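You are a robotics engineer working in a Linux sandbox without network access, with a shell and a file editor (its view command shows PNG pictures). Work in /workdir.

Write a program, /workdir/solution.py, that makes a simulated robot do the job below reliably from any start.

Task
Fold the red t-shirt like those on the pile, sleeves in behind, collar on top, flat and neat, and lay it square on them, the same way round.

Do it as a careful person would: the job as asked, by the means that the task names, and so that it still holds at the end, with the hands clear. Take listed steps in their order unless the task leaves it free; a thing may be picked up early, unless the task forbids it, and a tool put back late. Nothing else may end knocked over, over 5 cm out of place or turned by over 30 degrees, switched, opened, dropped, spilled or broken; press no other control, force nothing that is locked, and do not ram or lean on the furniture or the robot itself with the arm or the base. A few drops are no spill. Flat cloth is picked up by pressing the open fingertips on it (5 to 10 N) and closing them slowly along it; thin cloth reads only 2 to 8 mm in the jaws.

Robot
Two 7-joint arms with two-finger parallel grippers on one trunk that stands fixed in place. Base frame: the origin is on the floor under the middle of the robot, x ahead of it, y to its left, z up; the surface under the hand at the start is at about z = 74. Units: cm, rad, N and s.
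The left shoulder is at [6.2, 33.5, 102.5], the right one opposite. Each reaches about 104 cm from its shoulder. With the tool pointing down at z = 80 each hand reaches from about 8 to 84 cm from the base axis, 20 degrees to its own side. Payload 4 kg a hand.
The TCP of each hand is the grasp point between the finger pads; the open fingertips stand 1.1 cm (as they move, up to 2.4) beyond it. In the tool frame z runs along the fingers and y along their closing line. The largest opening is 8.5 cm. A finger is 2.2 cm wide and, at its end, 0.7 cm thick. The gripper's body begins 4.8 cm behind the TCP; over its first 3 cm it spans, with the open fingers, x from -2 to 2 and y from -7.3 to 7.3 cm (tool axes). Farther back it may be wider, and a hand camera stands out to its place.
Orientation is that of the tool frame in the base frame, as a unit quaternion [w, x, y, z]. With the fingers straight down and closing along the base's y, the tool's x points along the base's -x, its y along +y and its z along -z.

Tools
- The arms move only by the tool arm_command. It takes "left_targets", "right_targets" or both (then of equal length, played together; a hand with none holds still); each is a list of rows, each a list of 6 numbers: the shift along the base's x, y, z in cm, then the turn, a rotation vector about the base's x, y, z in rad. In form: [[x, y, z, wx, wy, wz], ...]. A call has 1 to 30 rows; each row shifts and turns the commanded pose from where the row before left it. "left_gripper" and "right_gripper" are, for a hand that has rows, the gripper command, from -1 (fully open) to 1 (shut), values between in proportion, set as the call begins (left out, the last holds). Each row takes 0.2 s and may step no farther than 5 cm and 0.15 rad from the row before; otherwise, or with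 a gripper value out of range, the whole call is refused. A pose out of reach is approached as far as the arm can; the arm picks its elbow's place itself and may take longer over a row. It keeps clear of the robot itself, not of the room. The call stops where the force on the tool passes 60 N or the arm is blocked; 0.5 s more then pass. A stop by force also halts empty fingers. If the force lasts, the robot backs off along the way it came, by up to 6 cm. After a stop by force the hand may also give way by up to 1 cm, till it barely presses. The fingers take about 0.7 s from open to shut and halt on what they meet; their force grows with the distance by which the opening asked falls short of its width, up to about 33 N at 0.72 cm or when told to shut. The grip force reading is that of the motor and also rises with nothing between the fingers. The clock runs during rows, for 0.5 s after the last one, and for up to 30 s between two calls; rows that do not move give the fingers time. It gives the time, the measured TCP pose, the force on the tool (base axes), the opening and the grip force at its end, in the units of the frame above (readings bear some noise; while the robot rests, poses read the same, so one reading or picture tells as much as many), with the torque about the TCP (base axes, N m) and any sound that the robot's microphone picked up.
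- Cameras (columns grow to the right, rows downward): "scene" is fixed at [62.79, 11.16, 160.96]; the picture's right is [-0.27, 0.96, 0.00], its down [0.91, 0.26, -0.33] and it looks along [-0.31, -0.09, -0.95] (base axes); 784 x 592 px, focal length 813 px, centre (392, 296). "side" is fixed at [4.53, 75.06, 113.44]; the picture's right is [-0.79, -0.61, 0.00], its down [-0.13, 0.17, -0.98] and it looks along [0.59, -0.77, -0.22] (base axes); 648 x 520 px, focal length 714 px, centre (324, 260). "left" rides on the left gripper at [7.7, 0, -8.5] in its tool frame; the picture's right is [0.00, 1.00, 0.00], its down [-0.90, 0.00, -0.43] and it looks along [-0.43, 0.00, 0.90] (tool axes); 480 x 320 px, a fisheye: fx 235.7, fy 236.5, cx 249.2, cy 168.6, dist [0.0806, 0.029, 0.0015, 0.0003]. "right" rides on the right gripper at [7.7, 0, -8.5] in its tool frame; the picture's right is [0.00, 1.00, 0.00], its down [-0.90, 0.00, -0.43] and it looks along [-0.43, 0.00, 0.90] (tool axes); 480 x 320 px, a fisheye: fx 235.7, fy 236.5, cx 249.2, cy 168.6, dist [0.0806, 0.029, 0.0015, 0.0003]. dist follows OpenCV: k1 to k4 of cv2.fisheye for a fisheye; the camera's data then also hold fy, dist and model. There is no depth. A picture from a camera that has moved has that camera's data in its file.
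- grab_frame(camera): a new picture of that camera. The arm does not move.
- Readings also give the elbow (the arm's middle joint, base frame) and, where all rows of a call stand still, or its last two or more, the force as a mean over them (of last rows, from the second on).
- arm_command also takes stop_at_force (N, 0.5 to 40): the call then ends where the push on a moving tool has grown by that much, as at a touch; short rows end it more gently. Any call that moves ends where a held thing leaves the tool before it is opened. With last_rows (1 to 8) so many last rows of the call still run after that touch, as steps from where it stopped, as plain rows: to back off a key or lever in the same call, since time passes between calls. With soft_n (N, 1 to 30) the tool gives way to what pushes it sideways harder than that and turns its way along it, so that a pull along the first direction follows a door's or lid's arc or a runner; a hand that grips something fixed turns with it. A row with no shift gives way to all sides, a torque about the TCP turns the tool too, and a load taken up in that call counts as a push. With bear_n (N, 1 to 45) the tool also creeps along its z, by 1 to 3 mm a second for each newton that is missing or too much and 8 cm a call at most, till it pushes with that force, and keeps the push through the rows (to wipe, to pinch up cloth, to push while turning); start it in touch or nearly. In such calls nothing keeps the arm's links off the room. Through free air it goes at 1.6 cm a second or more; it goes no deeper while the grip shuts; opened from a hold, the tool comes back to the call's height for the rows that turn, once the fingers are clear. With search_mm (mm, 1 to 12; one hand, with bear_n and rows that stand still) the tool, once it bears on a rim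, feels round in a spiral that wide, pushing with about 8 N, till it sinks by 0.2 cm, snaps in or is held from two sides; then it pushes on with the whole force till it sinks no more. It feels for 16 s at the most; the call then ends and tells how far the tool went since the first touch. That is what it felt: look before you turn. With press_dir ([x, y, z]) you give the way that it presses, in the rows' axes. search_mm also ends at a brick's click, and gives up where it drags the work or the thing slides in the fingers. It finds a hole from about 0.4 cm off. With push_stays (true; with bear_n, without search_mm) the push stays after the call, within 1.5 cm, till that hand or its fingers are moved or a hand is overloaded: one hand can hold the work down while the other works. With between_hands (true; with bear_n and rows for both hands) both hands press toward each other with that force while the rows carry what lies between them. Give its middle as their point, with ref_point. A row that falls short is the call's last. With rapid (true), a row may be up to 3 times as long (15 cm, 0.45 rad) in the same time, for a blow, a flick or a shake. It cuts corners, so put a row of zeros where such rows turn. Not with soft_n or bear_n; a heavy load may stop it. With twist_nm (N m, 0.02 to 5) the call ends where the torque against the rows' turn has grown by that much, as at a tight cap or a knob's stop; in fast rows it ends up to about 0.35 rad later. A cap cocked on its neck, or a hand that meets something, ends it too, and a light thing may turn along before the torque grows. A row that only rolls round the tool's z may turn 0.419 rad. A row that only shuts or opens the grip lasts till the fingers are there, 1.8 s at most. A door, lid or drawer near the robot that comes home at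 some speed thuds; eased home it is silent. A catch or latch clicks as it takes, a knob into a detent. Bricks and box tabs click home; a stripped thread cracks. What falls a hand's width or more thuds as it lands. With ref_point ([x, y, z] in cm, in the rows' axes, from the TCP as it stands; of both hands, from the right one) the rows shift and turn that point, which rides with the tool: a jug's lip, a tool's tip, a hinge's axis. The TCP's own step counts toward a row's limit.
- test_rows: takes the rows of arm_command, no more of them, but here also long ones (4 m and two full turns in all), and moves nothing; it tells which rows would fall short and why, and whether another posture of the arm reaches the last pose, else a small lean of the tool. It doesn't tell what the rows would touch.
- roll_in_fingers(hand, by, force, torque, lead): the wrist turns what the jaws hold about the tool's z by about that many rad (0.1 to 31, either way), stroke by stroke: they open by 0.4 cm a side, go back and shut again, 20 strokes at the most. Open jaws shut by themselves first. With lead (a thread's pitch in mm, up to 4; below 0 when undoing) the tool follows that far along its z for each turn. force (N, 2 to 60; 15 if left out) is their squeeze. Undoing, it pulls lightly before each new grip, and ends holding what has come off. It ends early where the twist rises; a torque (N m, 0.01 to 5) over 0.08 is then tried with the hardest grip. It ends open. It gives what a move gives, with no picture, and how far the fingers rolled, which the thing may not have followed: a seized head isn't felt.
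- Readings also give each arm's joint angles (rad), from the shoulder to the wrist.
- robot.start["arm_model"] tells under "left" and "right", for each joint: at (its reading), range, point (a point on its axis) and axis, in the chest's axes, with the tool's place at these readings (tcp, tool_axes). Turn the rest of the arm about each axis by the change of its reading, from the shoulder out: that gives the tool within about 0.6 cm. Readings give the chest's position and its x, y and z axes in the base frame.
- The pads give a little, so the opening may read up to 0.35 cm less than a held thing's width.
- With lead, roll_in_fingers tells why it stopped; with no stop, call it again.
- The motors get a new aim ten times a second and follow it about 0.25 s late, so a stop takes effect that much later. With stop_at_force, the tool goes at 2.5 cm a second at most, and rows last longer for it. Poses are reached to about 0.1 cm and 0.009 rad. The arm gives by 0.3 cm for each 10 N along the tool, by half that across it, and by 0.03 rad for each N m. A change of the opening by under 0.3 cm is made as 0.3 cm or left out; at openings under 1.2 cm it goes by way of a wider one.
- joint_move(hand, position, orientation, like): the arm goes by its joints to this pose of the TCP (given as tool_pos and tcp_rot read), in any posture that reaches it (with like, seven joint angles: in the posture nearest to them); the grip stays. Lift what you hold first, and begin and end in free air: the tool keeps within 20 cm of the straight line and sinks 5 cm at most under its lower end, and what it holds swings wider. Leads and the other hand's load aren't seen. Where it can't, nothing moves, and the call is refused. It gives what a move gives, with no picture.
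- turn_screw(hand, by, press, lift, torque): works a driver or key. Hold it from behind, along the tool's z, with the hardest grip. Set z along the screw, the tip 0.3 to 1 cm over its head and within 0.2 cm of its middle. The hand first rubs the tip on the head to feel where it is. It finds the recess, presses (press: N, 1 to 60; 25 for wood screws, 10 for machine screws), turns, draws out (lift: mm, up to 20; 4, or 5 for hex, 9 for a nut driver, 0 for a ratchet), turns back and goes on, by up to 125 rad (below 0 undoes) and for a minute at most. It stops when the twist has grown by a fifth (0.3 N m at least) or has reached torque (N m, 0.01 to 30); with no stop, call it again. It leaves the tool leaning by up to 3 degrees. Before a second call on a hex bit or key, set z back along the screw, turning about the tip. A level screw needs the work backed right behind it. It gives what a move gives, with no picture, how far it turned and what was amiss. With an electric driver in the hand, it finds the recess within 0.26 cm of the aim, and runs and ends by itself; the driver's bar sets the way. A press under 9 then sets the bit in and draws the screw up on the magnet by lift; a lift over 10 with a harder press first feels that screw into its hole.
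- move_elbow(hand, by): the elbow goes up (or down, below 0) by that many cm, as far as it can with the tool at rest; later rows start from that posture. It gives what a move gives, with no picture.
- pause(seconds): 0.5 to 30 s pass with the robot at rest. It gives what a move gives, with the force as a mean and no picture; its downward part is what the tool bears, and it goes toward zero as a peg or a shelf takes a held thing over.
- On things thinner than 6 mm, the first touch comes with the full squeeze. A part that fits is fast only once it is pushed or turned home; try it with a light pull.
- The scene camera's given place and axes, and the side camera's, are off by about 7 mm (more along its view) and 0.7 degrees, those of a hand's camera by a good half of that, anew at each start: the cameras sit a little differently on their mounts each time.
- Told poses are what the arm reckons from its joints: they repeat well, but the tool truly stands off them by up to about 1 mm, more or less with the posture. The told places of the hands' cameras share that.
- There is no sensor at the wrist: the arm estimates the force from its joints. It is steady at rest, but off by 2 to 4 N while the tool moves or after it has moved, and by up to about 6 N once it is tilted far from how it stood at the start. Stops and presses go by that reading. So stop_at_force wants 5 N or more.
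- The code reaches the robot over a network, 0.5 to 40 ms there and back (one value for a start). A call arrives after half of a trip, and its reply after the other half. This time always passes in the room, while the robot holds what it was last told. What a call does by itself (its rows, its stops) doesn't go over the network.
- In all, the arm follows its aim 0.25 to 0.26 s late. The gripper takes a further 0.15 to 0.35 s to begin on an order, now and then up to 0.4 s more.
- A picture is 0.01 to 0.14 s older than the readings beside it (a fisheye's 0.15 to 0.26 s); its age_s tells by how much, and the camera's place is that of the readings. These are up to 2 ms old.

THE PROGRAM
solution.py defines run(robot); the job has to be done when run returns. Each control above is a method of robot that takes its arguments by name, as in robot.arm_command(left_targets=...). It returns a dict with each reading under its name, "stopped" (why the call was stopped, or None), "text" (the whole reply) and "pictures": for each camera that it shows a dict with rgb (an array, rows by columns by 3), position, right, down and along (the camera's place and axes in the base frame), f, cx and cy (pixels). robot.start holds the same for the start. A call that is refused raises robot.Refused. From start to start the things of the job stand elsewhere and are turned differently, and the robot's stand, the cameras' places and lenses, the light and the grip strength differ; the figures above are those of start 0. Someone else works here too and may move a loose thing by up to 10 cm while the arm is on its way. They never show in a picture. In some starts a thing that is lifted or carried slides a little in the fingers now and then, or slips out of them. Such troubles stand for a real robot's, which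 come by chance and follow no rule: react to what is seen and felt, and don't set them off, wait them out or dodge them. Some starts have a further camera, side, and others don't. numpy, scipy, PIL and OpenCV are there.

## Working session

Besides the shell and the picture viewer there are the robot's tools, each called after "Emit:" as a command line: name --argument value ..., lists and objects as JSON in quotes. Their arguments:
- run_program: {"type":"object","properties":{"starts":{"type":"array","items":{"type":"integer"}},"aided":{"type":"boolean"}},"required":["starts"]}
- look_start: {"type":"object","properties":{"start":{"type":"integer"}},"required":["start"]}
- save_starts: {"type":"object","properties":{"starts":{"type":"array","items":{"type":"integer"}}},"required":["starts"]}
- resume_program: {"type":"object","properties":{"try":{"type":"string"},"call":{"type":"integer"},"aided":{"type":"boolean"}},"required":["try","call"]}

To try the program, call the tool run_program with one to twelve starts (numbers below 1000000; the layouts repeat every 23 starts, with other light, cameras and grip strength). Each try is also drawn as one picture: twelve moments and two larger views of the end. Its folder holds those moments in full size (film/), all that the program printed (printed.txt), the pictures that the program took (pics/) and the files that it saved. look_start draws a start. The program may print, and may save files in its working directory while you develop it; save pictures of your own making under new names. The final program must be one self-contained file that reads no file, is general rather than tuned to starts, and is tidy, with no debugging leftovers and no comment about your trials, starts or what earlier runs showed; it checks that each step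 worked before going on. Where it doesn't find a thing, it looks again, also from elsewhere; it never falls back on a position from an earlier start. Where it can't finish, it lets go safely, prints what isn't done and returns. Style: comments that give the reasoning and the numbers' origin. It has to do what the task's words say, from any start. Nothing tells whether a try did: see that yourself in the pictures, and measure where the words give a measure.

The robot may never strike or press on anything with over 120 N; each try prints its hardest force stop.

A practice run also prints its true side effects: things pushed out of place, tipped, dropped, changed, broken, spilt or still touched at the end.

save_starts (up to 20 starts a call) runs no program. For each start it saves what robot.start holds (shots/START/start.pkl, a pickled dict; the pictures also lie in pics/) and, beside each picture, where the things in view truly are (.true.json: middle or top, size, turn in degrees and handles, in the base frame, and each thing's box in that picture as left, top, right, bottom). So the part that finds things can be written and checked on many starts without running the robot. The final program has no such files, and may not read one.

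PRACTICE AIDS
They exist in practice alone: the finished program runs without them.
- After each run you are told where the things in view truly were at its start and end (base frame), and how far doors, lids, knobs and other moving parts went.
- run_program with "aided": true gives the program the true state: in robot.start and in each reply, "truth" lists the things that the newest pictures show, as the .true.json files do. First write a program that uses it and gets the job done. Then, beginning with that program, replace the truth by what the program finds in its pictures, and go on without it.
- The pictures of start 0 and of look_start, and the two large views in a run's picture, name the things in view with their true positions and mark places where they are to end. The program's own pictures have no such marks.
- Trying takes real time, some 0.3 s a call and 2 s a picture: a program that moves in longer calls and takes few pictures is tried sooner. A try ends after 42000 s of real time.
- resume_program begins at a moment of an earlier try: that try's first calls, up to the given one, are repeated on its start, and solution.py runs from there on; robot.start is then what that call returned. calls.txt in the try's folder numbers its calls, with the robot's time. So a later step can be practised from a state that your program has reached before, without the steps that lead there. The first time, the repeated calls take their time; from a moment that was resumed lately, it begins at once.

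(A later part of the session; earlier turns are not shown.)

```bash
cd /workdir; head -c 29000 w/c_job.py
```

```text
# ---------------------------------------------------------------- the job

NEAR_END, FAR_END = (-6, 21), (-8, -17)     # of the drawn-out shirt, from the place where it is spread
PINCH_OPENING = 3.2     # gathers a ridge 1.5 cm high, which is enough to carry the shirt
CREASE = 1.8            # the cloth that goes into the half fold's bend, on the collar's side of it
FARTHEST = 100.5        # from its shoulder a hand reaches this far over the pile


class Job:
    def __init__(self, robot):
        self.arms = Arms(robot)
        self.table_z = TABLE_Z
        self.table = self.pile = self.pile_top = self.pile_tint = self.planner = None
        self.shirt = None       # its outline, as last seen
        self.place = None       # where it lies or is to be laid
        self.taken = []         # the sides that it has been taken by, in their order
        self.packet = None      # its box, once it is folded in half

    @property
    def folded(self):
        return self.taken[1:]

    # ------------------------------------------------------------ looking

    def parked(self, hand):
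        return in_air(hand, SHOULDER[hand][:2] + (43, 12 * SIDE[hand]), self.table_z + 22, 0)

    def eye(self, hand, xy, height, target, heading):
        """The pose at xy, or as near as the arm easily gets, whose camera shows the target."""
        pose = np.r_[xy, self.table_z + height, heading, 0, 0]
        for _ in range(80):
            ray = np.r_[target, self.table_z] - pose[:3] - tool_axes(pose) @ CAMERA
            # The middle of what the fingers leave free lies 0.12 rad behind their own direction.
            pose[4:] = unit(angle(ray)) * np.arctan2(length(ray[:2]), -ray[2]) + 0.12 * unit(heading)
            if cramp(hand, pose[:3], pose[4:]) > 0:
                pose[0] += 0.5
            elif stretch(hand, pose[:3], pose[4:]) > 70:
                pose[:2] -= 0.5 * unit(bearing(hand, pose))
        return pose

    def pictures(self, poses, hands=HANDS):
        """Goes to the poses and takes pictures; the last row lets the arms come to rest."""
        self.arms.move({hand: [pose, pose] for hand, pose in poses.items()})
        return [self.arms.picture(hand) for hand in hands]

    def from_above(self, target, height, aheads, turns=(0,)):
        """Pictures by the nearer hand, centred so far ahead of the target, at headings so far from its arm's."""
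        self.rise()
        hand, shots = nearer_hand(target), []
        for heading in bearing(hand, target) + np.array(turns):
            for ahead in aheads:
                centre = target + ahead * unit(heading)
                eye = self.eye(hand, centre - (CAMERA[0] + 0.3 * ahead) * unit(heading), height, centre, heading)
                shots += self.pictures({hand: eye, OTHER[hand]: self.parked(OTHER[hand])}, [hand])
        return shots

    def rise(self):
        """Lifts the empty hands clear of everything on the table."""
        aims = self.arms.aim
        low = [hand for hand in HANDS if aims[hand][2] < self.table_z + 12]
        try:
            self.arms.move({h: [in_air(h, aims[h][:2], self.table_z + 14, aims[h][3], aims[h][4:])] for h in low})
        except Mishap:
            self.park(HANDS)
        self.arms.untangle()
        self.arms.raise_elbows()

    def park(self, hands):
        """Takes the hands back one at a time, and twice over: one arm may be in the other's way."""
        for hand in 2 * hands:
            with suppress(Mishap):
                self.arms.move({hand: [self.parked(hand)]})

    def survey(self):
        """Looks over all that is in reach, more widely if need be. Returns the pile's rough place."""
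        self.rise()
        shots, spots = [], {hand: np.array([38.0, 20 * SIDE[hand]]) for hand in HANDS}
        for spread in (0.0, 0.7, -0.5):
            for far in (-8, 22, 62):
                shots += self.pictures({h: self.eye(h, xy, 38, xy + far * unit(spread * SIDE[h]), spread * SIDE[h])
                                        for h, xy in spots.items()})
            view = TopView(shots, (55, 0), 100, self.table_z, 0.5)
            shirt = view.red()
            if shirt is not None:
                self.table, pile = find_table_and_pile(view, shirt)
                if pile is not None:
                    self.shirt = shirt
                    return pile.middle
        raise Mishap("no red shirt or no pile in sight")

    def bare(self, points, pile):
        """How far the points lie from all that is not bare table."""
        return np.min([-self.table.distance(points), -self.shirt.depth(points), length(points - pile) - 16], 0)

    def feel_height(self, xy, start):
        """Touches what lies at xy, coming down from height start, and returns its height."""
        hand = nearer_hand(xy)
        low = on_cloth(hand, xy, self.table_z, bearing(hand, xy), 0)
        require(low is not None, "the pile is out of reach")
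        over = in_air(hand, low[:2], start + 4, low[3])
        low[4:] = over[4:]
        self.arms.move({hand: [over, raised(over, -4)], OTHER[hand]: [self.parked(OTHER[hand])] * 2}, opening=0)
        for _ in range(5):
            try:
                self.arms.move({hand: [raised(low, -2)]}, stop_at_force=7)
                break
            except Mishap:
                # The force reading is noisy. After a true touch the hand can't go 4 mm deeper.
                touch = self.arms.aim[hand]
                self.arms.move({hand: [raised(touch, -0.4)]})
                if self.arms.measured(hand, touch[3])[2] > touch[2] - 0.2:
                    self.arms.move({hand: [raised(touch, 3), in_air(hand, touch[:2], self.table_z + 18, touch[3])]},
                                   opening=PINCH_OPENING)
                    return touch[2] - 1.1 * np.sin(length(touch[4:]))
        raise Mishap("felt nothing where the pictures show a surface")

    def calibrate(self, pile):
        """Finds how the hand cameras sit on their mounts, from pictures at three headings."""
        shots = []
        for heading, x in ((1.4, 54), (0, 46), (0, 68), (-1.4, 54)):
            shots += self.pictures({h: self.eye(h, (50, 20 * side), 32, (x, 14 * side), heading * side)
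                                    for h, side in SIDE.items()})
        xy = lattice(np.arange(28, 90, 0.25), np.arange(-55, 55, 0.25))
        points = np.dstack([xy, np.full(xy.shape[:2], self.table_z)])
        for hand, error in mount_errors(shots, points, self.bare(xy, pile) > 4, 0.25).items():
            self.arms.mount[hand] += error

    def like_pile(self, rgb):
        return np.clip(1.5 - length(chroma(rgb) - self.pile_tint) / 0.28, 0, 1)

    def look_at_pile(self, near):
        """Finds the pile's top shirt. Pictures from opposite sides cancel what error the camera still has."""
        for height in (29, 40):
            # The shirt's outline lies about 1 cm under its top.
            view = TopView(self.from_above(near, height, (-4, 4), (1.4, -1.4)), near, 30, self.pile_top - 1)
            if self.pile is None:
                middle = length(view.xy - near) < 4
                self.pile_tint = np.median(np.vstack([chroma(rgb)[middle & (w > 0)] for rgb, w in view.layers]), 0)
            shape = view.shape(view.merged(self.like_pile) > 0.5, thinnest=0.6)
            if shape is not None and shape.whole():
                # While a sleeve hides a part of the pile, the earlier measure is the better one.
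                if self.pile is None or shape.area > 0.9 * self.pile.area:
                    self.pile = Folded(shape)
                    self.planner = Planner(self.table, self.pile)
                return
            near = near if shape is None else shape.middle
        raise Mishap("the pile is not in full view")

    def look_at_shirt(self, near, level=0.4, spread=11):
        """Looks till the shirt's whole outline, `level` over the table, is seen. From 38 cm up,
        a picture spans 42 cm; `spread` is how far the pictures lie to either side of the middle."""
        for _ in range(3):
            shots = self.from_above(near, 38, sorted({-spread, spread}))
            shirt = TopView(shots, near, 42, self.table_z + level).red()
            if shirt is not None and shirt.whole():
                self.shirt = shirt
                return shirt
            if shirt is None:
                self.survey()
            near, spread = (shirt or self.shirt).middle, spread + 5
        raise Mishap("the shirt is not in full view")

    def get_bearings(self):
        near = self.survey()
        spots = lattice(np.arange(30, 70, 2), np.arange(-50, 50, 2)).reshape(-1, 2)
        reach = np.min([length(spots - SHOULDER[hand][:2]) for hand in HANDS], 0)
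        spot = spots[np.argmax(np.minimum(self.bare(spots, near), 12) - np.abs(reach - 50) / 10)]
        self.table_z = self.feel_height(spot, self.table_z + 4)
        self.pile_top = self.feel_height(near, self.table_z + 12)
        require(self.pile_top > self.table_z + 1, "the pile is not where it was seen")
        self.calibrate(near)
        self.look_at_pile(near)

    # ------------------------------------------------------------ handling cloth

    def check_unmoved(self, hand, point):
        """A last look from close by: the cloth round the point must lie as the shirt was seen."""
        view = TopView([self.arms.picture(hand)], point, 6, self.shirt.view.z)
        seen = (view.weight > 0) & (length(view.xy - point) < 5.5)
        depth = self.shirt.depth(view.xy)
        wrong = np.where(view.merged(redness) > 0.5, depth < -1.5, depth > 1.5)
        if wrong[seen].sum() > 0.15 * seen.sum():
            raise Missed("the shirt has been moved")

    def pinch(self, grips, opening=PINCH_OPENING, roll=0.0, apart=0.0, scoop=0.0, level=0.0, later=None):
        """Pinches the cloth at {hand: (point, direction of the closing line)}, `level` over the table.

        At an edge that direction points inward, and `roll` brings the outer finger down to the
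        table while the inner one stands on the cloth. With scoop = 1 only the outer one travels.
        `apart` leans the hands away from each other, and `later` is {hand: the turn that follows}.
        """
        poses, shifts, middle = {}, {}, np.mean([xy for xy, _ in grips.values()], 0)
        for hand, (xy, inward) in grips.items():
            lean = roll * unit(inward) + apart * unit(angle(middle - xy))
            heading = facing_out(hand, xy, inward + np.pi / 2, later[hand] if later else 0)
            poses[hand] = on_cloth(hand, xy, self.table_z + level, heading, opening, lean)
            shifts[hand] = opening / 2 * np.r_[scoop * unit(inward), -0.5 * np.sin(roll), 0, 0, 0]
            require(poses[hand] is not None, "the cloth is out of reach")
            require(level > 1 or self.pile.distance(xy) > 2.5, "the cloth lies too near the pile")
        self.arms.move({h: [in_air(h, pose[:2], pose[2] + 10, pose[3], pose[4:])] for h, pose in poses.items()},
                       opening=opening)
        self.arms.raise_elbows()
        for hand, (xy, _) in grips.items():
            self.check_unmoved(hand, xy)
        # At table height the tips press 5 to 10 N through the cloth; each mm deeper adds 3 N.
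        for deeper in (0.0, 0.2, 0.4):
            self.arms.move({h: [raised(pose, up) for up in (2.5, 0.6, -deeper)] for h, pose in poses.items()})
            shares = (0.4, 0.8, 1, 1, 1) if scoop else (0,)
            self.arms.move({h: [self.arms.aim[h] + share * shifts[h] for share in shares] for h in poses}, opening=0)
            poses = {h: pose for h, pose in poses.items() if not self.arms.holds_firmly(h)}
            if not poses:
                return
            self.arms.move({h: [raised(pose, 2.5)] for h, pose in poses.items()}, opening=opening + 0.8)
        raise Missed("the fingers got no cloth")

    def tip_grip(self, tip, by=2.0):
        """A pinch whose ridge points at a tip of the shirt."""
        point, inward = self.shirt.inside_of(tip, by)
        return point, inward + np.pi / 2

    def edge_grip(self, start, outward, inset=0.5):
        """A pinch of the edge that a ray from start meets: of the fingers' 3.2 cm, 1.1 lie beside it."""
        return self.shirt.edge(start, unit(outward)) - inset * unit(outward), outward + np.pi

    def lead(self, paths):
        """Moves hands that hold cloth. A leaning hand ends higher: its lower finger must not scrape."""
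        self.arms.move({h: path[:-1] + [raised(path[-1], 1.2 * np.sin(length(path[-1][4:])))] for h, path in paths.items()})
        for hand in paths:
            require(self.arms.holds(hand), "the %s hand lost the cloth" % hand)

    def course(self, stations, leans=None):
        """The paths of both hands through stations (frame, span, height over the table). They
        stand side by side in each frame and turn with it, so the cloth is not twisted.
        `leans` is {hand: its lean, in the frame's axes}."""
        aims, paths = self.arms.aim, {hand: [] for hand in HANDS}
        start = here = np.r_[self.between(), length(aims[LEFT][:2] - aims[RIGHT][:2]), aims[LEFT][2], aims[RIGHT][2]]
        for frame, span, height in stations:
            there = np.r_[frame[:2], here[2] + wrap(frame[2] - here[2]), span, [self.table_z + height] * 2]
            change = there - here
            far = np.hypot(length(change[:2]) + abs(change[2]) * span / 2, np.abs(change[4:]).max())
            for state in np.linspace(here, there, int(far / 4.3) + 2)[1:]:
                for hand, z in zip(HANDS, state[4:]):
                    outward = SIDE[hand] * unit(state[2] + np.pi / 2)
                    lean = placed((0, 0, state[2]), leans[hand] if leans else (0, 0))
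                    paths[hand].append(in_air(hand, state[:2] + state[3] / 2 * outward, z, aims[hand][3] + state[2] - start[2], lean))
            here = there
        return paths

    def between(self):
        """The frame midway between the hands, with the left hand to its left."""
        left, right = (self.arms.aim[hand][:2] for hand in HANDS)
        return np.r_[(left + right) / 2, angle(left - right) - np.pi / 2]

    def span(self):
        return length(self.arms.aim[LEFT][:3] - self.arms.aim[RIGHT][:3])

    def toward(self, frame, share):
        """A frame part of the way from between the hands to another one."""
        here = self.between()
        return here + share * np.r_[frame[:2] - here[:2], wrap(frame[2] - here[2])]

    def let_go(self, hands=HANDS):
        aims = self.arms.aim
        self.arms.move({h: [in_air(h, aims[h][:2], aims[h][2] + up, aims[h][3], aims[h][4:]) for up in (0, 3, 12)]
                        for h in hands}, opening=PINCH_OPENING + 0.5)

    def wipe_off(self, ways, far=2.5):
        """Opens the fingers and slides them on along {hand: direction} before they lift, so that
        the rear finger strokes down the edge that the pinch has turned up."""
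        aims = self.arms.aim
        self.arms.move({h: [aims[h]] for h in ways}, opening=3.0)
        # If the arms meet on the way up, nothing is lost: the next look shows how the cloth lies.
        with suppress(Mishap):
            self.arms.move({h: [in_air(h, aims[h][:2] + on * far * unit(way), aims[h][2] + up, aims[h][3], aims[h][4:])
                                for on, up in ((0.45, 0), (1, 0.4), (1.1, 4), (0.8, 11))] for h, way in ways.items()})

    def put_down(self):
        """Whatever went wrong: lays what hangs from the hands on the free table, and lets go."""
        aims = self.arms.aim
        laden = [hand for hand in HANDS if self.arms.holds(hand) and aims[hand][2] > self.table_z + 8]
        empty = [hand for hand in HANDS if hand not in laden]
        with suppress(Mishap):
            self.let_go(empty)
        self.park(empty)
        if laden:
            shift = self.place[:2] - np.mean([aims[hand][:2] for hand in laden], 0)
            with suppress(Mishap):
                self.arms.move({h: [in_air(h, aims[h][:2] + shift, z, aims[h][3]) for z in (aims[h][2], self.table_z + 6)]
                                for h in laden})
            with suppress(Mishap):
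                self.let_go(laden)

    # ------------------------------------------------------------ opening the heap

    def outermost_tip(self):
        """The corner that sticks out most; of about equal ones the nearest to the pile, so that the
        shirt is drawn away from it."""
        corners = self.shirt.corners()
        out = length(corners - self.shirt.middle) - 100 * (self.pile.distance(corners) < 3)
        corners = corners[out > out.max() - 1.5]
        return corners[np.argmin(self.pile.distance(corners))]

    def draw_out(self, point, closing, level=0.0):
        """Lifts the shirt by one point and draws it out along the table, to the left. Returns the hand."""
        # The left hand pinches surely as far as 92 cm from its shoulder, if the right one is not in the way.
        left = length(point - SHOULDER[LEFT][:2]) < 92 and length(point - self.parked(RIGHT)[:2]) > 20
        hand, idle = (LEFT, RIGHT) if left else (RIGHT, LEFT)
        waiting = posture(idle, self.parked(idle)[None, :2], 22)
        # Hanging by a corner the shirt is up to 47 cm long.
        swing = [((-6, -22), 47), ((-6, 14), 10)]
        self.place = self.planner.best_place(
            [(-19, -20), (18, -23), (19, 23), (-16, 20)],
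            lambda p: side_by_side(p, 16, 20) + side_by_side(p, -7, 17) + side_by_side(p, -19, 20, 36)
            + strain({LEFT: posture(LEFT, placed(p, (15, 21))), RIGHT: posture(RIGHT, placed(p, (-14, -10)))})
            + sum(strain({hand: posture(hand, placed(p, at), z), idle: waiting}) for at, z in swing + [(NEAR_END, 2)]))
        self.arms.move({idle: [self.parked(idle)]})
        self.pinch({hand: (point, closing)}, level=level)
        stops = [(point, 22 + 3 * level)] + [(placed(self.place, at), z) for at, z in swing]
        headings = np.linspace(self.arms.aim[hand][3], self.place[2], 3)
        path = [in_air(hand, xy, self.table_z + z, heading) for (xy, z), heading in zip(stops, headings)]
        self.lead({hand: [raised(self.arms.aim[hand], 3)] + path})
        return hand

    def leave_drawn(self, hand):
        """Lays down the end that the shirt was drawn out by, and looks."""
        self.lead({hand: [in_air(hand, placed(self.place, NEAR_END), self.table_z + 1.5, self.place[2])]})
        self.let_go([hand])
        self.look_at_shirt(placed(self.place, (-7, 2)))

    def farthest_from(self, at):
        """The drawn-out shirt's tip that lies farthest from a point (u, v)."""
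        return self.shirt.outline[np.argmax(length(self.shirt.outline - placed(self.place, at)))]

    def fetch_back(self):
        """Looks at the shirt, and draws it off the pile if a failed attempt has left it there."""
        shirt = self.look_at_shirt(self.shirt.middle)
        xy = shirt.view.xy.reshape(-1, 2)
        overlap = np.minimum(shirt.depth(xy), -self.pile.distance(xy))
        if overlap.max() > 4:
            point = xy[np.argmax(overlap)]
            closing = bearing(nearer_hand(point), point) + np.pi / 2
            self.leave_drawn(self.draw_out(point, closing, self.pile_top - self.table_z + 0.3))
            self.look_at_pile(self.pile.place[:2])

    def take_ends(self, tip):
        """Draws the shirt out by a tip. The left hand then holds that, and the right one the far end."""
        hand, grips = self.draw_out(*self.tip_grip(tip, 2.2)), {}
        if hand == LEFT:
            held, end = placed(self.place, [NEAR_END, FAR_END])
            out = bearing(RIGHT, end)
            shots = self.pictures({LEFT: in_air(LEFT, held, self.table_z + 10, self.place[2]),
                                   RIGHT: self.eye(RIGHT, end - 7 * unit(out), 24, end, out)}, [RIGHT])
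            shirt = TopView(shots, end, 26, self.table_z + 0.4).red()
            require(shirt is not None, "the shirt's far end is not in sight")
            self.shirt = shirt
        else:
            self.leave_drawn(RIGHT)
            grips[LEFT] = self.tip_grip(self.farthest_from(FAR_END))
        self.pinch({**grips, RIGHT: self.tip_grip(self.farthest_from(NEAR_END))})

    def lay_by_corners(self, way):
        """Lifts the shirt by the two corners in hand and lays it down away from the robot (way 1)
        or toward it (-1). Whatever trails is dragged smooth."""
        span = min(self.span() + 0.5, 41)
        top, low, end = (ahead_of(self.place, way * u) for u in (-19, 11, 16))
        self.lead(self.course([(self.toward(top, 0.3), span - 2, 18), (top, span, 36), (low, span, 6), (end, span, 1.5)]))
        self.let_go()
        self.look_at_shirt(self.place[:2])

    def lay_again(self, tips, way, turn=None):
        """Takes the shirt by {hand: corner} and lays it down anew, if possible with the hands at a given turn."""
        self.place = self.planner.best_place(
            [(-16 * way, -16), (18 * way, -24), (18 * way, 24), (-16 * way, 19)],
            lambda p: side_by_side(p, 16 * way, 20) + side_by_side(p, -12 * way, 14) + side_by_side(p, -19 * way, 20, 36)
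            + (0 if turn is None else 5 * np.abs(p[:, 2] - turn)))
        self.pinch({hand: self.tip_grip(point) for hand, point in tips.items()})
        self.lay_by_corners(way)

    # ------------------------------------------------------------ laying flat

    def corners_at(self, place, corner):
        """For each hand the seen corner nearest to a corner of the flat shirt on that hand's side."""
        return {hand: self.shirt.corner_near(placed(place, 1.15 * corner * (1, side))) for hand, side in SIDE.items()}

    def lay_by_hem(self, corners):
        """Hangs the shirt by its hem and lays it away from the robot. Its collar is dragged the
        last 8 cm, which pulls it smooth."""
        self.place = self.planner.best_place(
            mirrored([(HALF + 2, 15.5), (-15, 15.5), (-HALF - 2, 7)]),
            lambda p: side_by_side(p, 20, 13.5, 1) + side_by_side(p, -28, 13.5, 44) + least(self.planner.side_costs(p, []))
            + self.planner.crowding(p, mirrored([(-10, 21), (-HALF - 7, 8)]), 9))
        along = angle(corners[LEFT] - corners[RIGHT])
        self.pinch({hand: (self.shirt.inside_of(corner, 2.4)[0], along) for hand, corner in corners.items()},
                   later=dict.fromkeys(HANDS, 0.6 * wrap(self.place[2] + np.pi / 2 - along)))
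        span = self.span() + np.clip((27 - self.span()) / 2, 0, 1)
        top, low, end = (ahead_of(self.place, u) for u in (-28, 16.5, 20))
        self.lead(self.course([(self.toward(top, 0.02), span - 0.5, 3), (self.toward(top, 0.5), span - 0.5, 30),
                               (top, span, 44), (low, span, 3.5), (end, span, 1.2)]))
        self.let_go()

    def locate(self):
        """Finds the shirt's place from its hem, its neck and its sides. Returns the mean misfit."""
        shirt, parts = self.look_at_shirt(self.place[:2], 0.7 if self.folded else 0.4), []
        for side in (1, -1):
            wide = self.pile.wide / 2 + 0.2 if side in self.folded else SHIRT_WIDTH / 2
            own = [[(HALF, 0), (HALF, wide - 1)], [(1.2 - HALF, 6.4), (-HALF, 5.3), (1.1 - HALF, 0)]]
            if side not in self.folded:
                own += [[(HALF, wide), (-2, wide)], [(3.7 - HALF, 12), (1.2 - HALF, 6.4)]]
            elif len(self.folded) == 2:
                own += [[(HALF, wide), (3 - HALF, wide)]]
            parts += [along_line(np.array(part) * (1, side), 1.0) for part in own]
        self.place, misfit = shirt.fit(np.vstack(parts), np.r_[shirt.middle, self.place[2]], 6, 0.25)
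        return misfit

    def neckline(self):
        """How clearly a close look shows the front's deep neckline: 6 or more on the front, 4.5 at most on the back."""
        neck = placed(self.place, (3 - HALF, 0))
        view = TopView(self.from_above(neck, 12, (0,)), neck, 13, self.table_z + 0.4, 0.1)
        return find_neck(view, ahead_of(self.place, -HALF) + (0, 0, np.pi))[1]

    def turn_over(self):
        """Takes the shirt by a hem corner and a sleeve, and turns it over like a page."""
        hem, sleeves = (self.corners_at(self.place, corner) for corner in (HEM_CORNER, SLEEVE_TIP))
        tips = min(({hand: hem[side], OTHER[hand]: sleeves[side]} for hand, side in product(HANDS, HANDS)), key=strain_at)
        hands = np.r_[tips[LEFT], wrap(angle(tips[LEFT] - tips[RIGHT]) - np.pi / 2)]
        self.lay_again(tips, np.sign(seen_from(hands, self.place[:2])[0]), hands[2])

    def lies_flat(self):
        """A pleat or a turned-over edge takes up at least 3 cm of the shirt's width or length.
        A sleeve may be tucked under, as long as 2 cm of it show."""
        misfit = self.locate()
        wide = self.shirt.sides(self.place, (18, 12, 6, 0)).sum(1).min()
        long = np.ptp(seen_from(self.place, self.shirt.outline)[:, 0])
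        sleeve = self.shirt.sides(self.place, (CUFF_AT,)).min() - SHIRT_WIDTH / 2
        return misfit < 0.75 and wide > SHIRT_WIDTH - 3 and long > SHIRT_LENGTH - 2 and sleeve > 2

    def lay_flat(self):
        """Lays the shirt flat on its face, from whatever state. Hung by any two far corners it shows
        where its sleeves are; hung by those it frees its hem; hung by the hem it falls flat."""
        self.taken, doubt_hem = [], False
        for _ in range(9):
            place, share = match_shirt(self.shirt)
            hem, sleeves = (self.corners_at(place, corner) for corner in (HEM_CORNER, SLEEVE_TIP))
            # With the hands swapped the shirt is flipped, and the edge in hand stays turned over: not so the hem.
            sleeves = sleeves if strain_at(sleeves) < 30 else swapped(sleeves)
            free = all(length(seen_from(place, hem[hand]) - HEM_CORNER * (1, side)) < 4.2 for hand, side in SIDE.items())
            # Heaps and ropes match a third of the outline at best, and cover under 600 cm^2 of the shirt's 1430.
            known = share > 0.34 and self.shirt.area > 600
            if known and free and not doubt_hem and strain_at(hem) < 40:
                self.look_at_pile(self.pile.place[:2])
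                self.lay_by_hem(hem)
                if not self.lies_flat():
                    doubt_hem = True
                elif self.neckline() > 5.2:
                    self.turn_over()
                else:
                    return
                continue
            if known and length(sleeves[LEFT] - sleeves[RIGHT]) > 22 and strain_at(sleeves) < 60:
                self.lay_again(sleeves, -1)
            else:
                self.take_ends(self.outermost_tip())
                self.lay_by_corners(1)
            doubt_hem = False
        raise Mishap("the shirt does not lie flat")

    def check_shirt(self):
        """Finds the shirt's place. It must lie straight, and what is folded in must have stayed so."""
        require(self.locate() < 0.8, "the shirt lies askew")
        beyond = self.shirt.sides(self.place, range(-16, 20, 3)) - self.pile.wide / 2
        for side, edge in zip((1, -1), beyond.T):
            require(side not in self.folded or -2.2 < edge.min() and edge.max() < 3.2, "a side fold is not straight")

    # ------------------------------------------------------------ folding

    def drag(self, way, far):
        """Slides the shirt along the table by what the hands hold."""
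        paths = {}
        for hand, pose in self.arms.aim.items():
            # A hand that ends at the pile goes over it. Lifting takes up cloth, about a quarter of the height.
            over = self.pile_top - self.table_z + 0.5 if self.pile.distance(pose[:2] + far * unit(way)) < 5 else 0
            paths[hand] = [in_air(hand, pose[:2] + share * (far - over / 4) * unit(way), pose[2] + 1.5 + over, pose[3], pose[4:])
                           for share in (0, 0.5, 1)]
        self.lead(paths)
        self.place = self.place + np.r_[far * unit(way), 0]

    def arc(self, hand, start, end, height, fullness):
        """The path of a fold, over an arc that stands so high over the table.
        The lower `fullness` is, the more steeply the arc rises and falls."""
        path = []
        for turn in np.linspace(0, np.pi, 7)[1:]:
            pose = start + (end - start) * (1 - np.cos(turn)) / 2
            z = max(pose[2], self.table_z + 1.2 + height * abs(np.sin(turn)) ** fullness)
            path.append(in_air(hand, pose[:2], z, pose[3], pose[4:]))
        return path

    def take_side(self):
        """Takes a cuff and a hem corner and draws the shirt that way, which unrolls the other sleeve.
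        From the second time on, the side in hand is then folded in."""
        side, draw, at_cuff = cheapest(self.planner.side_costs(self.place[None], self.taken))
        place, outward = self.place, self.place[2] + side * np.pi / 2
        corner = self.shirt.outline[np.argmax(seen_from(place, self.shirt.outline) @ (1, side))]
        grips = {at_cuff: self.edge_grip(placed(place, (CUFF_AT, side * 13)), outward - side * CUFF_SLANT)
```

```bash
cd /workdir; tail -c +29001 w/c_job.py
```

```text
,
                 OTHER[at_cuff]: self.edge_grip(corner - 2.2 * (unit(place[2]) + unit(outward)), outward)}
        # In a fold the slanting cuff comes to lie in its mirror image, and its hand has to turn with it.
        turns = {at_cuff: 2 * side * CUFF_SLANT if self.taken else 0, OTHER[at_cuff]: 0}
        self.pinch(grips, roll=0.08, level=-0.05, later={hand: turn / 2 for hand, turn in turns.items()})
        if draw:
            self.drag(outward, draw)
        if self.taken:
            # What the inner finger stood on goes to its mirror image.
            held = {hand: seen_from(place, xy + PINCH_OPENING / 2 * unit(inward)) for hand, (xy, inward) in grips.items()}
            self.fold_side(side, held, turns)
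        else:
            # A sleeve's end that is tucked under falls out as it is lifted, and trails out as it is set down.
            pose, inward = self.arms.aim[at_cuff], unit(grips[at_cuff][1])
            self.lead({at_cuff: [in_air(at_cuff, pose[:2] + by * inward, pose[2] + up, pose[3], pose[4:])
                                 for by, up in ((1, 4.5), (2, 2), (5.5, -0.3))]})
        self.wipe_off({hand: inward + (turns[hand] if self.taken else np.pi) for hand, (_, inward) in grips.items()},
                      3.5 if self.taken else 2.5)
        self.taken.append(side)

    def fold_side(self, side, held, turns):
        """Lays the points (u, v) in hand over onto the shirt's back, leaving it as wide as the pile."""
        line, paths = self.pile.wide / 2 - 0.2, {}       # it spreads a little later on
        for hand, (u, v) in held.items():
            # The fold's bend uses up a little cloth. The second sleeve comes to lie on the first one.
            slack, height = (1.4, 1.4) if u > 0 else (0.5, 2.0 if self.folded else 1.3)
            start, target = self.arms.aim[hand], placed(self.place, (u, side * (2 * line + slack) - v))
            end = in_air(hand, target, self.table_z + height, start[3] + turns[hand])
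            # The hand stays well inside the cloth's own arc, so that nothing pulls.
            paths[hand] = self.arc(hand, start, end, 0.5 + 0.6 * (abs(v) - line), 0.8)
        self.lead(paths)

    def hem_offset(self, sides):
        """How far the shirt has gone to the left at u = 16, where it had these `sides`. A camera
        on the outer side of its hand sees one of them, clear of the cloth in hand."""
        offsets = []
        for (hand, side), before in zip(SIDE.items(), sides):
            start, outward = placed(self.place, (16, 4.5 * side)), unit(self.place[2] + side * np.pi / 2)
            if unit(self.arms.aim[hand][3]) @ outward > 0:
                shirt = TopView([self.arms.picture(hand)], start, 14, self.shirt.view.z).red()
                if shirt is not None and shirt.depth(start) > 0:
                    offsets.append(side * (4.5 + length(shirt.edge(start, outward) - start) - before))
        return np.mean(offsets or 0)

    def fold_in_half(self):
        """Lays the shoulders on the hem, leaving the shirt as long as the pile."""
        crease, turn = self.pile.long + CREASE - HALF, self.place[2]
        opening = 3.8       # wider than for one layer: the shoulders are four
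        pull = cheapest(self.planner.half_costs(self.place[None]))
        shoulders, upper, lower = self.shirt.sides(self.place, (-16, -12, 16))
        grips = {hand: self.edge_grip(placed(self.place, (-16, SIDE[hand] * (wide - 1.6))), turn + np.pi, 0.7)
                 for hand, wide in zip(HANDS, shoulders)}
        # Where the halves will be taken, their side edges have to lie on each other.
        aside = np.clip((lower - upper) @ (0.5, -0.5), -1, 1)+ASIDE
        # The hands are only 15 cm apart: they lean away from each other, and turn their cameras outward if they can.
        self.pinch(grips, opening, roll=0.05, apart=0.2, level=-0.2, later={hand: -1.6 * side for hand, side in SIDE.items()})
        if pull:
            self.drag(turn + np.pi, pull)
        starts = dict(self.arms.aim)

        def path(hand):
            start, now = starts[hand], self.place[2]
            apart = -0.2 * SIDE[hand] * unit(now + np.pi / 2)
            # What the inner finger stood on goes to its mirror image.
            travel = 2 * (crease - seen_from(self.place, grips[hand][0] - pull * unit(turn))[0]) - opening / 2
            end = in_air(hand, placed(np.r_[start[:2], now], (travel, aside)), self.table_z + 2.4, start[3] + 2 * (now - turn), apart)
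            # Under a hand that leans forward the cloth has to bend back, which takes up 1.5 cm per rad.
            end = in_air(hand, end[:2] - 1.5 * (end[4:] @ unit(now)) * unit(now), end[2], end[3], apart)
            # A low, flat arc rolls the upper half over without dragging the lower one along.
            return self.arc(hand, start, end, 6.8, 0.5)

        self.lead({hand: path(hand)[:4] for hand in HANDS})
        # If one hand has gathered more cloth than the other, the shirt has swung about its shoulders (u = -19).
        swing = self.hem_offset(lower) / (16 + 19)
        self.place = ahead_of(ahead_of(self.place, -19) + (0, 0, swing), 19)
        self.lead({hand: path(hand)[4:] for hand in HANDS})
        self.wipe_off(dict.fromkeys(HANDS, self.place[2]))
        self.place = ahead_of(self.place, crease + self.pile.long / 2 + 1)

    def check_folded(self, turn):
        """Finds the folded shirt's box. It must be square, and of the pile's size."""
        self.packet = Folded(self.shirt, turn)
        require(self.packet.misfit < 0.5, "the folded shirt is not square")
        # The pile's rounded edges make its box read 1 cm small.
        off = np.array([self.packet.long - self.pile.long, self.packet.wide - self.pile.wide]) - 1
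        require(np.abs(off).max() < 2.3, "the folded shirt is not of the pile's size")

    def check_packet(self):
        """Looks at the pile, which may have been moved, and at the folded shirt, which is widest 1.5 cm up."""
        self.look_at_pile(self.pile.place[:2])
        self.look_at_shirt(self.place[:2], 1.5, spread=0)
        self.check_folded(self.place[2])

    def lay_on_pile(self):
        """Takes both halves by their side edges, just behind the hem, and lays them on the pile fold first."""
        place, long, top, target, grips = self.packet.place, self.packet.long, self.pile_top - self.table_z, self.pile.place, {}
        # The lower half is what the upper one and the fold's bend (1.3 cm) leave of the shirt.
        hang = SHIRT_LENGTH - self.pile.long - CREASE - 1.3 - 2.8
        for hand, side in SIDE.items():
            # A hand that has the pile at the end of its reach takes hold nearer to the fold.
            us = np.arange(hang - long / 2, -1, -0.25)
            arms = placed(target, [(u, side * (self.packet.wide / 2 - 1.5)) for u in us]) - SHOULDER[hand][:2]
            best = np.argmin(np.maximum(length(arms), FARTHEST + 0.5))
            target = target - np.r_[np.clip(length(arms[best]) - FARTHEST, 0, 1.2) * unit(angle(arms[best])), 0]
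            grips[hand] = self.edge_grip(placed(place, (us[best], 0)), place[2] + side * np.pi / 2, 1.3)
        # The outer finger stands on the table 0.7 cm beside the edge and scoops all layers up.
        scooping = dict(opening=4.0, roll=PACKET_ROLL, scoop=0.4, level=-0.35, later=dict.fromkeys(HANDS, 0.7 * wrap(target[2] - place[2])))
        self.pinch(grips, **scooping)
        # Both halves read 0.43 cm or more in the jaws. A hand that has only one takes hold again, farther in.
        thin = {hand: (xy + 1.1 * unit(inward), inward) for hand, (xy, inward) in grips.items() if self.arms.opening(hand) < 0.41}
        if thin:
            self.let_go(thin)
            self.pinch(thin, **scooping)
        held, span = self.between(), self.span() + 0.8
        leans = {hand: seen_from(held * (0, 0, 1), self.arms.aim[hand][4:] + 0.2 * unit(place[2])) for hand in HANDS}

        def carry(to, *stations):
            """Through stations (how far short of the place `to`, height)."""
            frames = [np.r_[placed(to, seen_from(place, held[:2]) - (back, 0)), to[2] + held[2] - place[2]] for back, _ in stations]
            self.lead(self.course([(frame, span, z) for frame, (_, z) in zip(frames, stations)], leans))

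        carry(place, (0.3, 3), (0.25 * hang, 0.7 * hang), (0.5 * hang, top + hang + 2))
        carry(target, (0.75 * hang, top + hang + 2))
        # The fold touches down first and is dragged into place. The last stretch is straight
        # down, with the collar's end tipped up, or that end would be rolled under.
        carry(target, (0.72 * hang, top + hang - 1), (0.35 * hang, top + 0.6 * hang), (3, top + 7), (0.2, top + 4.5), (0.1, top + 1.4))
        self.wipe_off({hand: target[2] + side * np.pi / 2 for hand, side in SIDE.items()})

    def pat(self):
        """Pats the shirt down with two fingertips, in rows from the collar to the fold."""
        place, hand = self.pile.place, nearer_hand(self.pile.place[:2])
        self.rise()
        self.arms.move({OTHER[hand]: [self.parked(OTHER[hand])]})
        for xy in placed(place, [(3, 4), (3, -4), (-2.5, -4), (-2.5, 4), (-8, 4), (-8, -4)]):
            # Pressed together, the shirt's layers are 1.2 cm thick.
            pose = on_cloth(hand, xy, self.pile_top + 1.3, facing_out(hand, xy, place[2]), 5)
            if pose is not None:
                over = in_air(hand, pose[:2], pose[2] + 5, pose[3], pose[4:])
                # Cloth that bulges between the fingers counts as held, and its leaving ends the call.
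                with suppress(Mishap):
                    self.arms.move({hand: [over, raised(pose, 1.5), pose, raised(pose, 1.5), over]}, opening=5)
                self.arms.move({hand: [over]})

    def check_result(self):
        """The shirt must lie flat and cover the pile, with each of its edges near the pile's."""
        pile = self.pile
        shots = self.from_above(pile.place[:2], 36, (-7, 7), (1.4, -1.4))
        view = TopView(shots, pile.place[:2], 30, self.pile_top + 1.5)
        shirt = view.red()
        require(shirt is not None and shirt.whole(), "the shirt is not on the pile")
        self.shirt = shirt
        self.check_folded(pile.place[2])
        own = seen_from(pile.place, shirt.outline)
        beyond = np.array([-own.min(0), own.max(0)]) - (pile.long / 2 + 0.5, pile.wide / 2 + 0.5)
        require(np.abs(beyond).max() < 2.2, "the shirt does not lie square on the pile")
        require(view.shape(view.merged(self.like_pile) > 0.5, thinnest=1.5) is None, "the pile is not covered")
        # Folded smoothly the shirt is 3 to 4 cm thick. A corner that is crumpled inside it adds 1 cm or more.
        heights, xy = relief(shots, pile.place[:2], self.pile_top + np.arange(0, 8, 0.2))
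        require(np.percentile(heights[pile.distance(xy) < -2.5], 97) < self.pile_top + 4.5, "the folded shirt is not flat")

    def persist(self, check, step):
        """Looks, and does a step; again if the fingers did not find the cloth."""
        for _ in range(3):
            check()
            try:
                return step()
            except Missed:
                self.put_down()
        raise Mishap("the fingers keep missing the cloth")

    def attempt(self):
        if self.pile is None:
            self.get_bearings()
        self.fetch_back()
        self.lay_flat()
        for step in [self.take_side] * len(DRAWS) + [self.fold_in_half]:
            self.persist(self.check_shirt, step)
        self.persist(self.check_packet, self.lay_on_pile)
        self.pat()
        self.check_result()


ATTEMPTS = 6


def run(robot):
    job = Job(robot)
    for _ in range(ATTEMPTS):
        try:
            job.attempt()
            print("Done: the red shirt lies folded on the pile.")
            break
        except (Mishap, ValueError, IndexError) as mishap:      # the last two: an outline that made no sense
            print("Not done yet:", mishap)
        finally:
            job.put_down()
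    else:
        print("Giving up: the red shirt does not lie folded neatly on the pile.")
```

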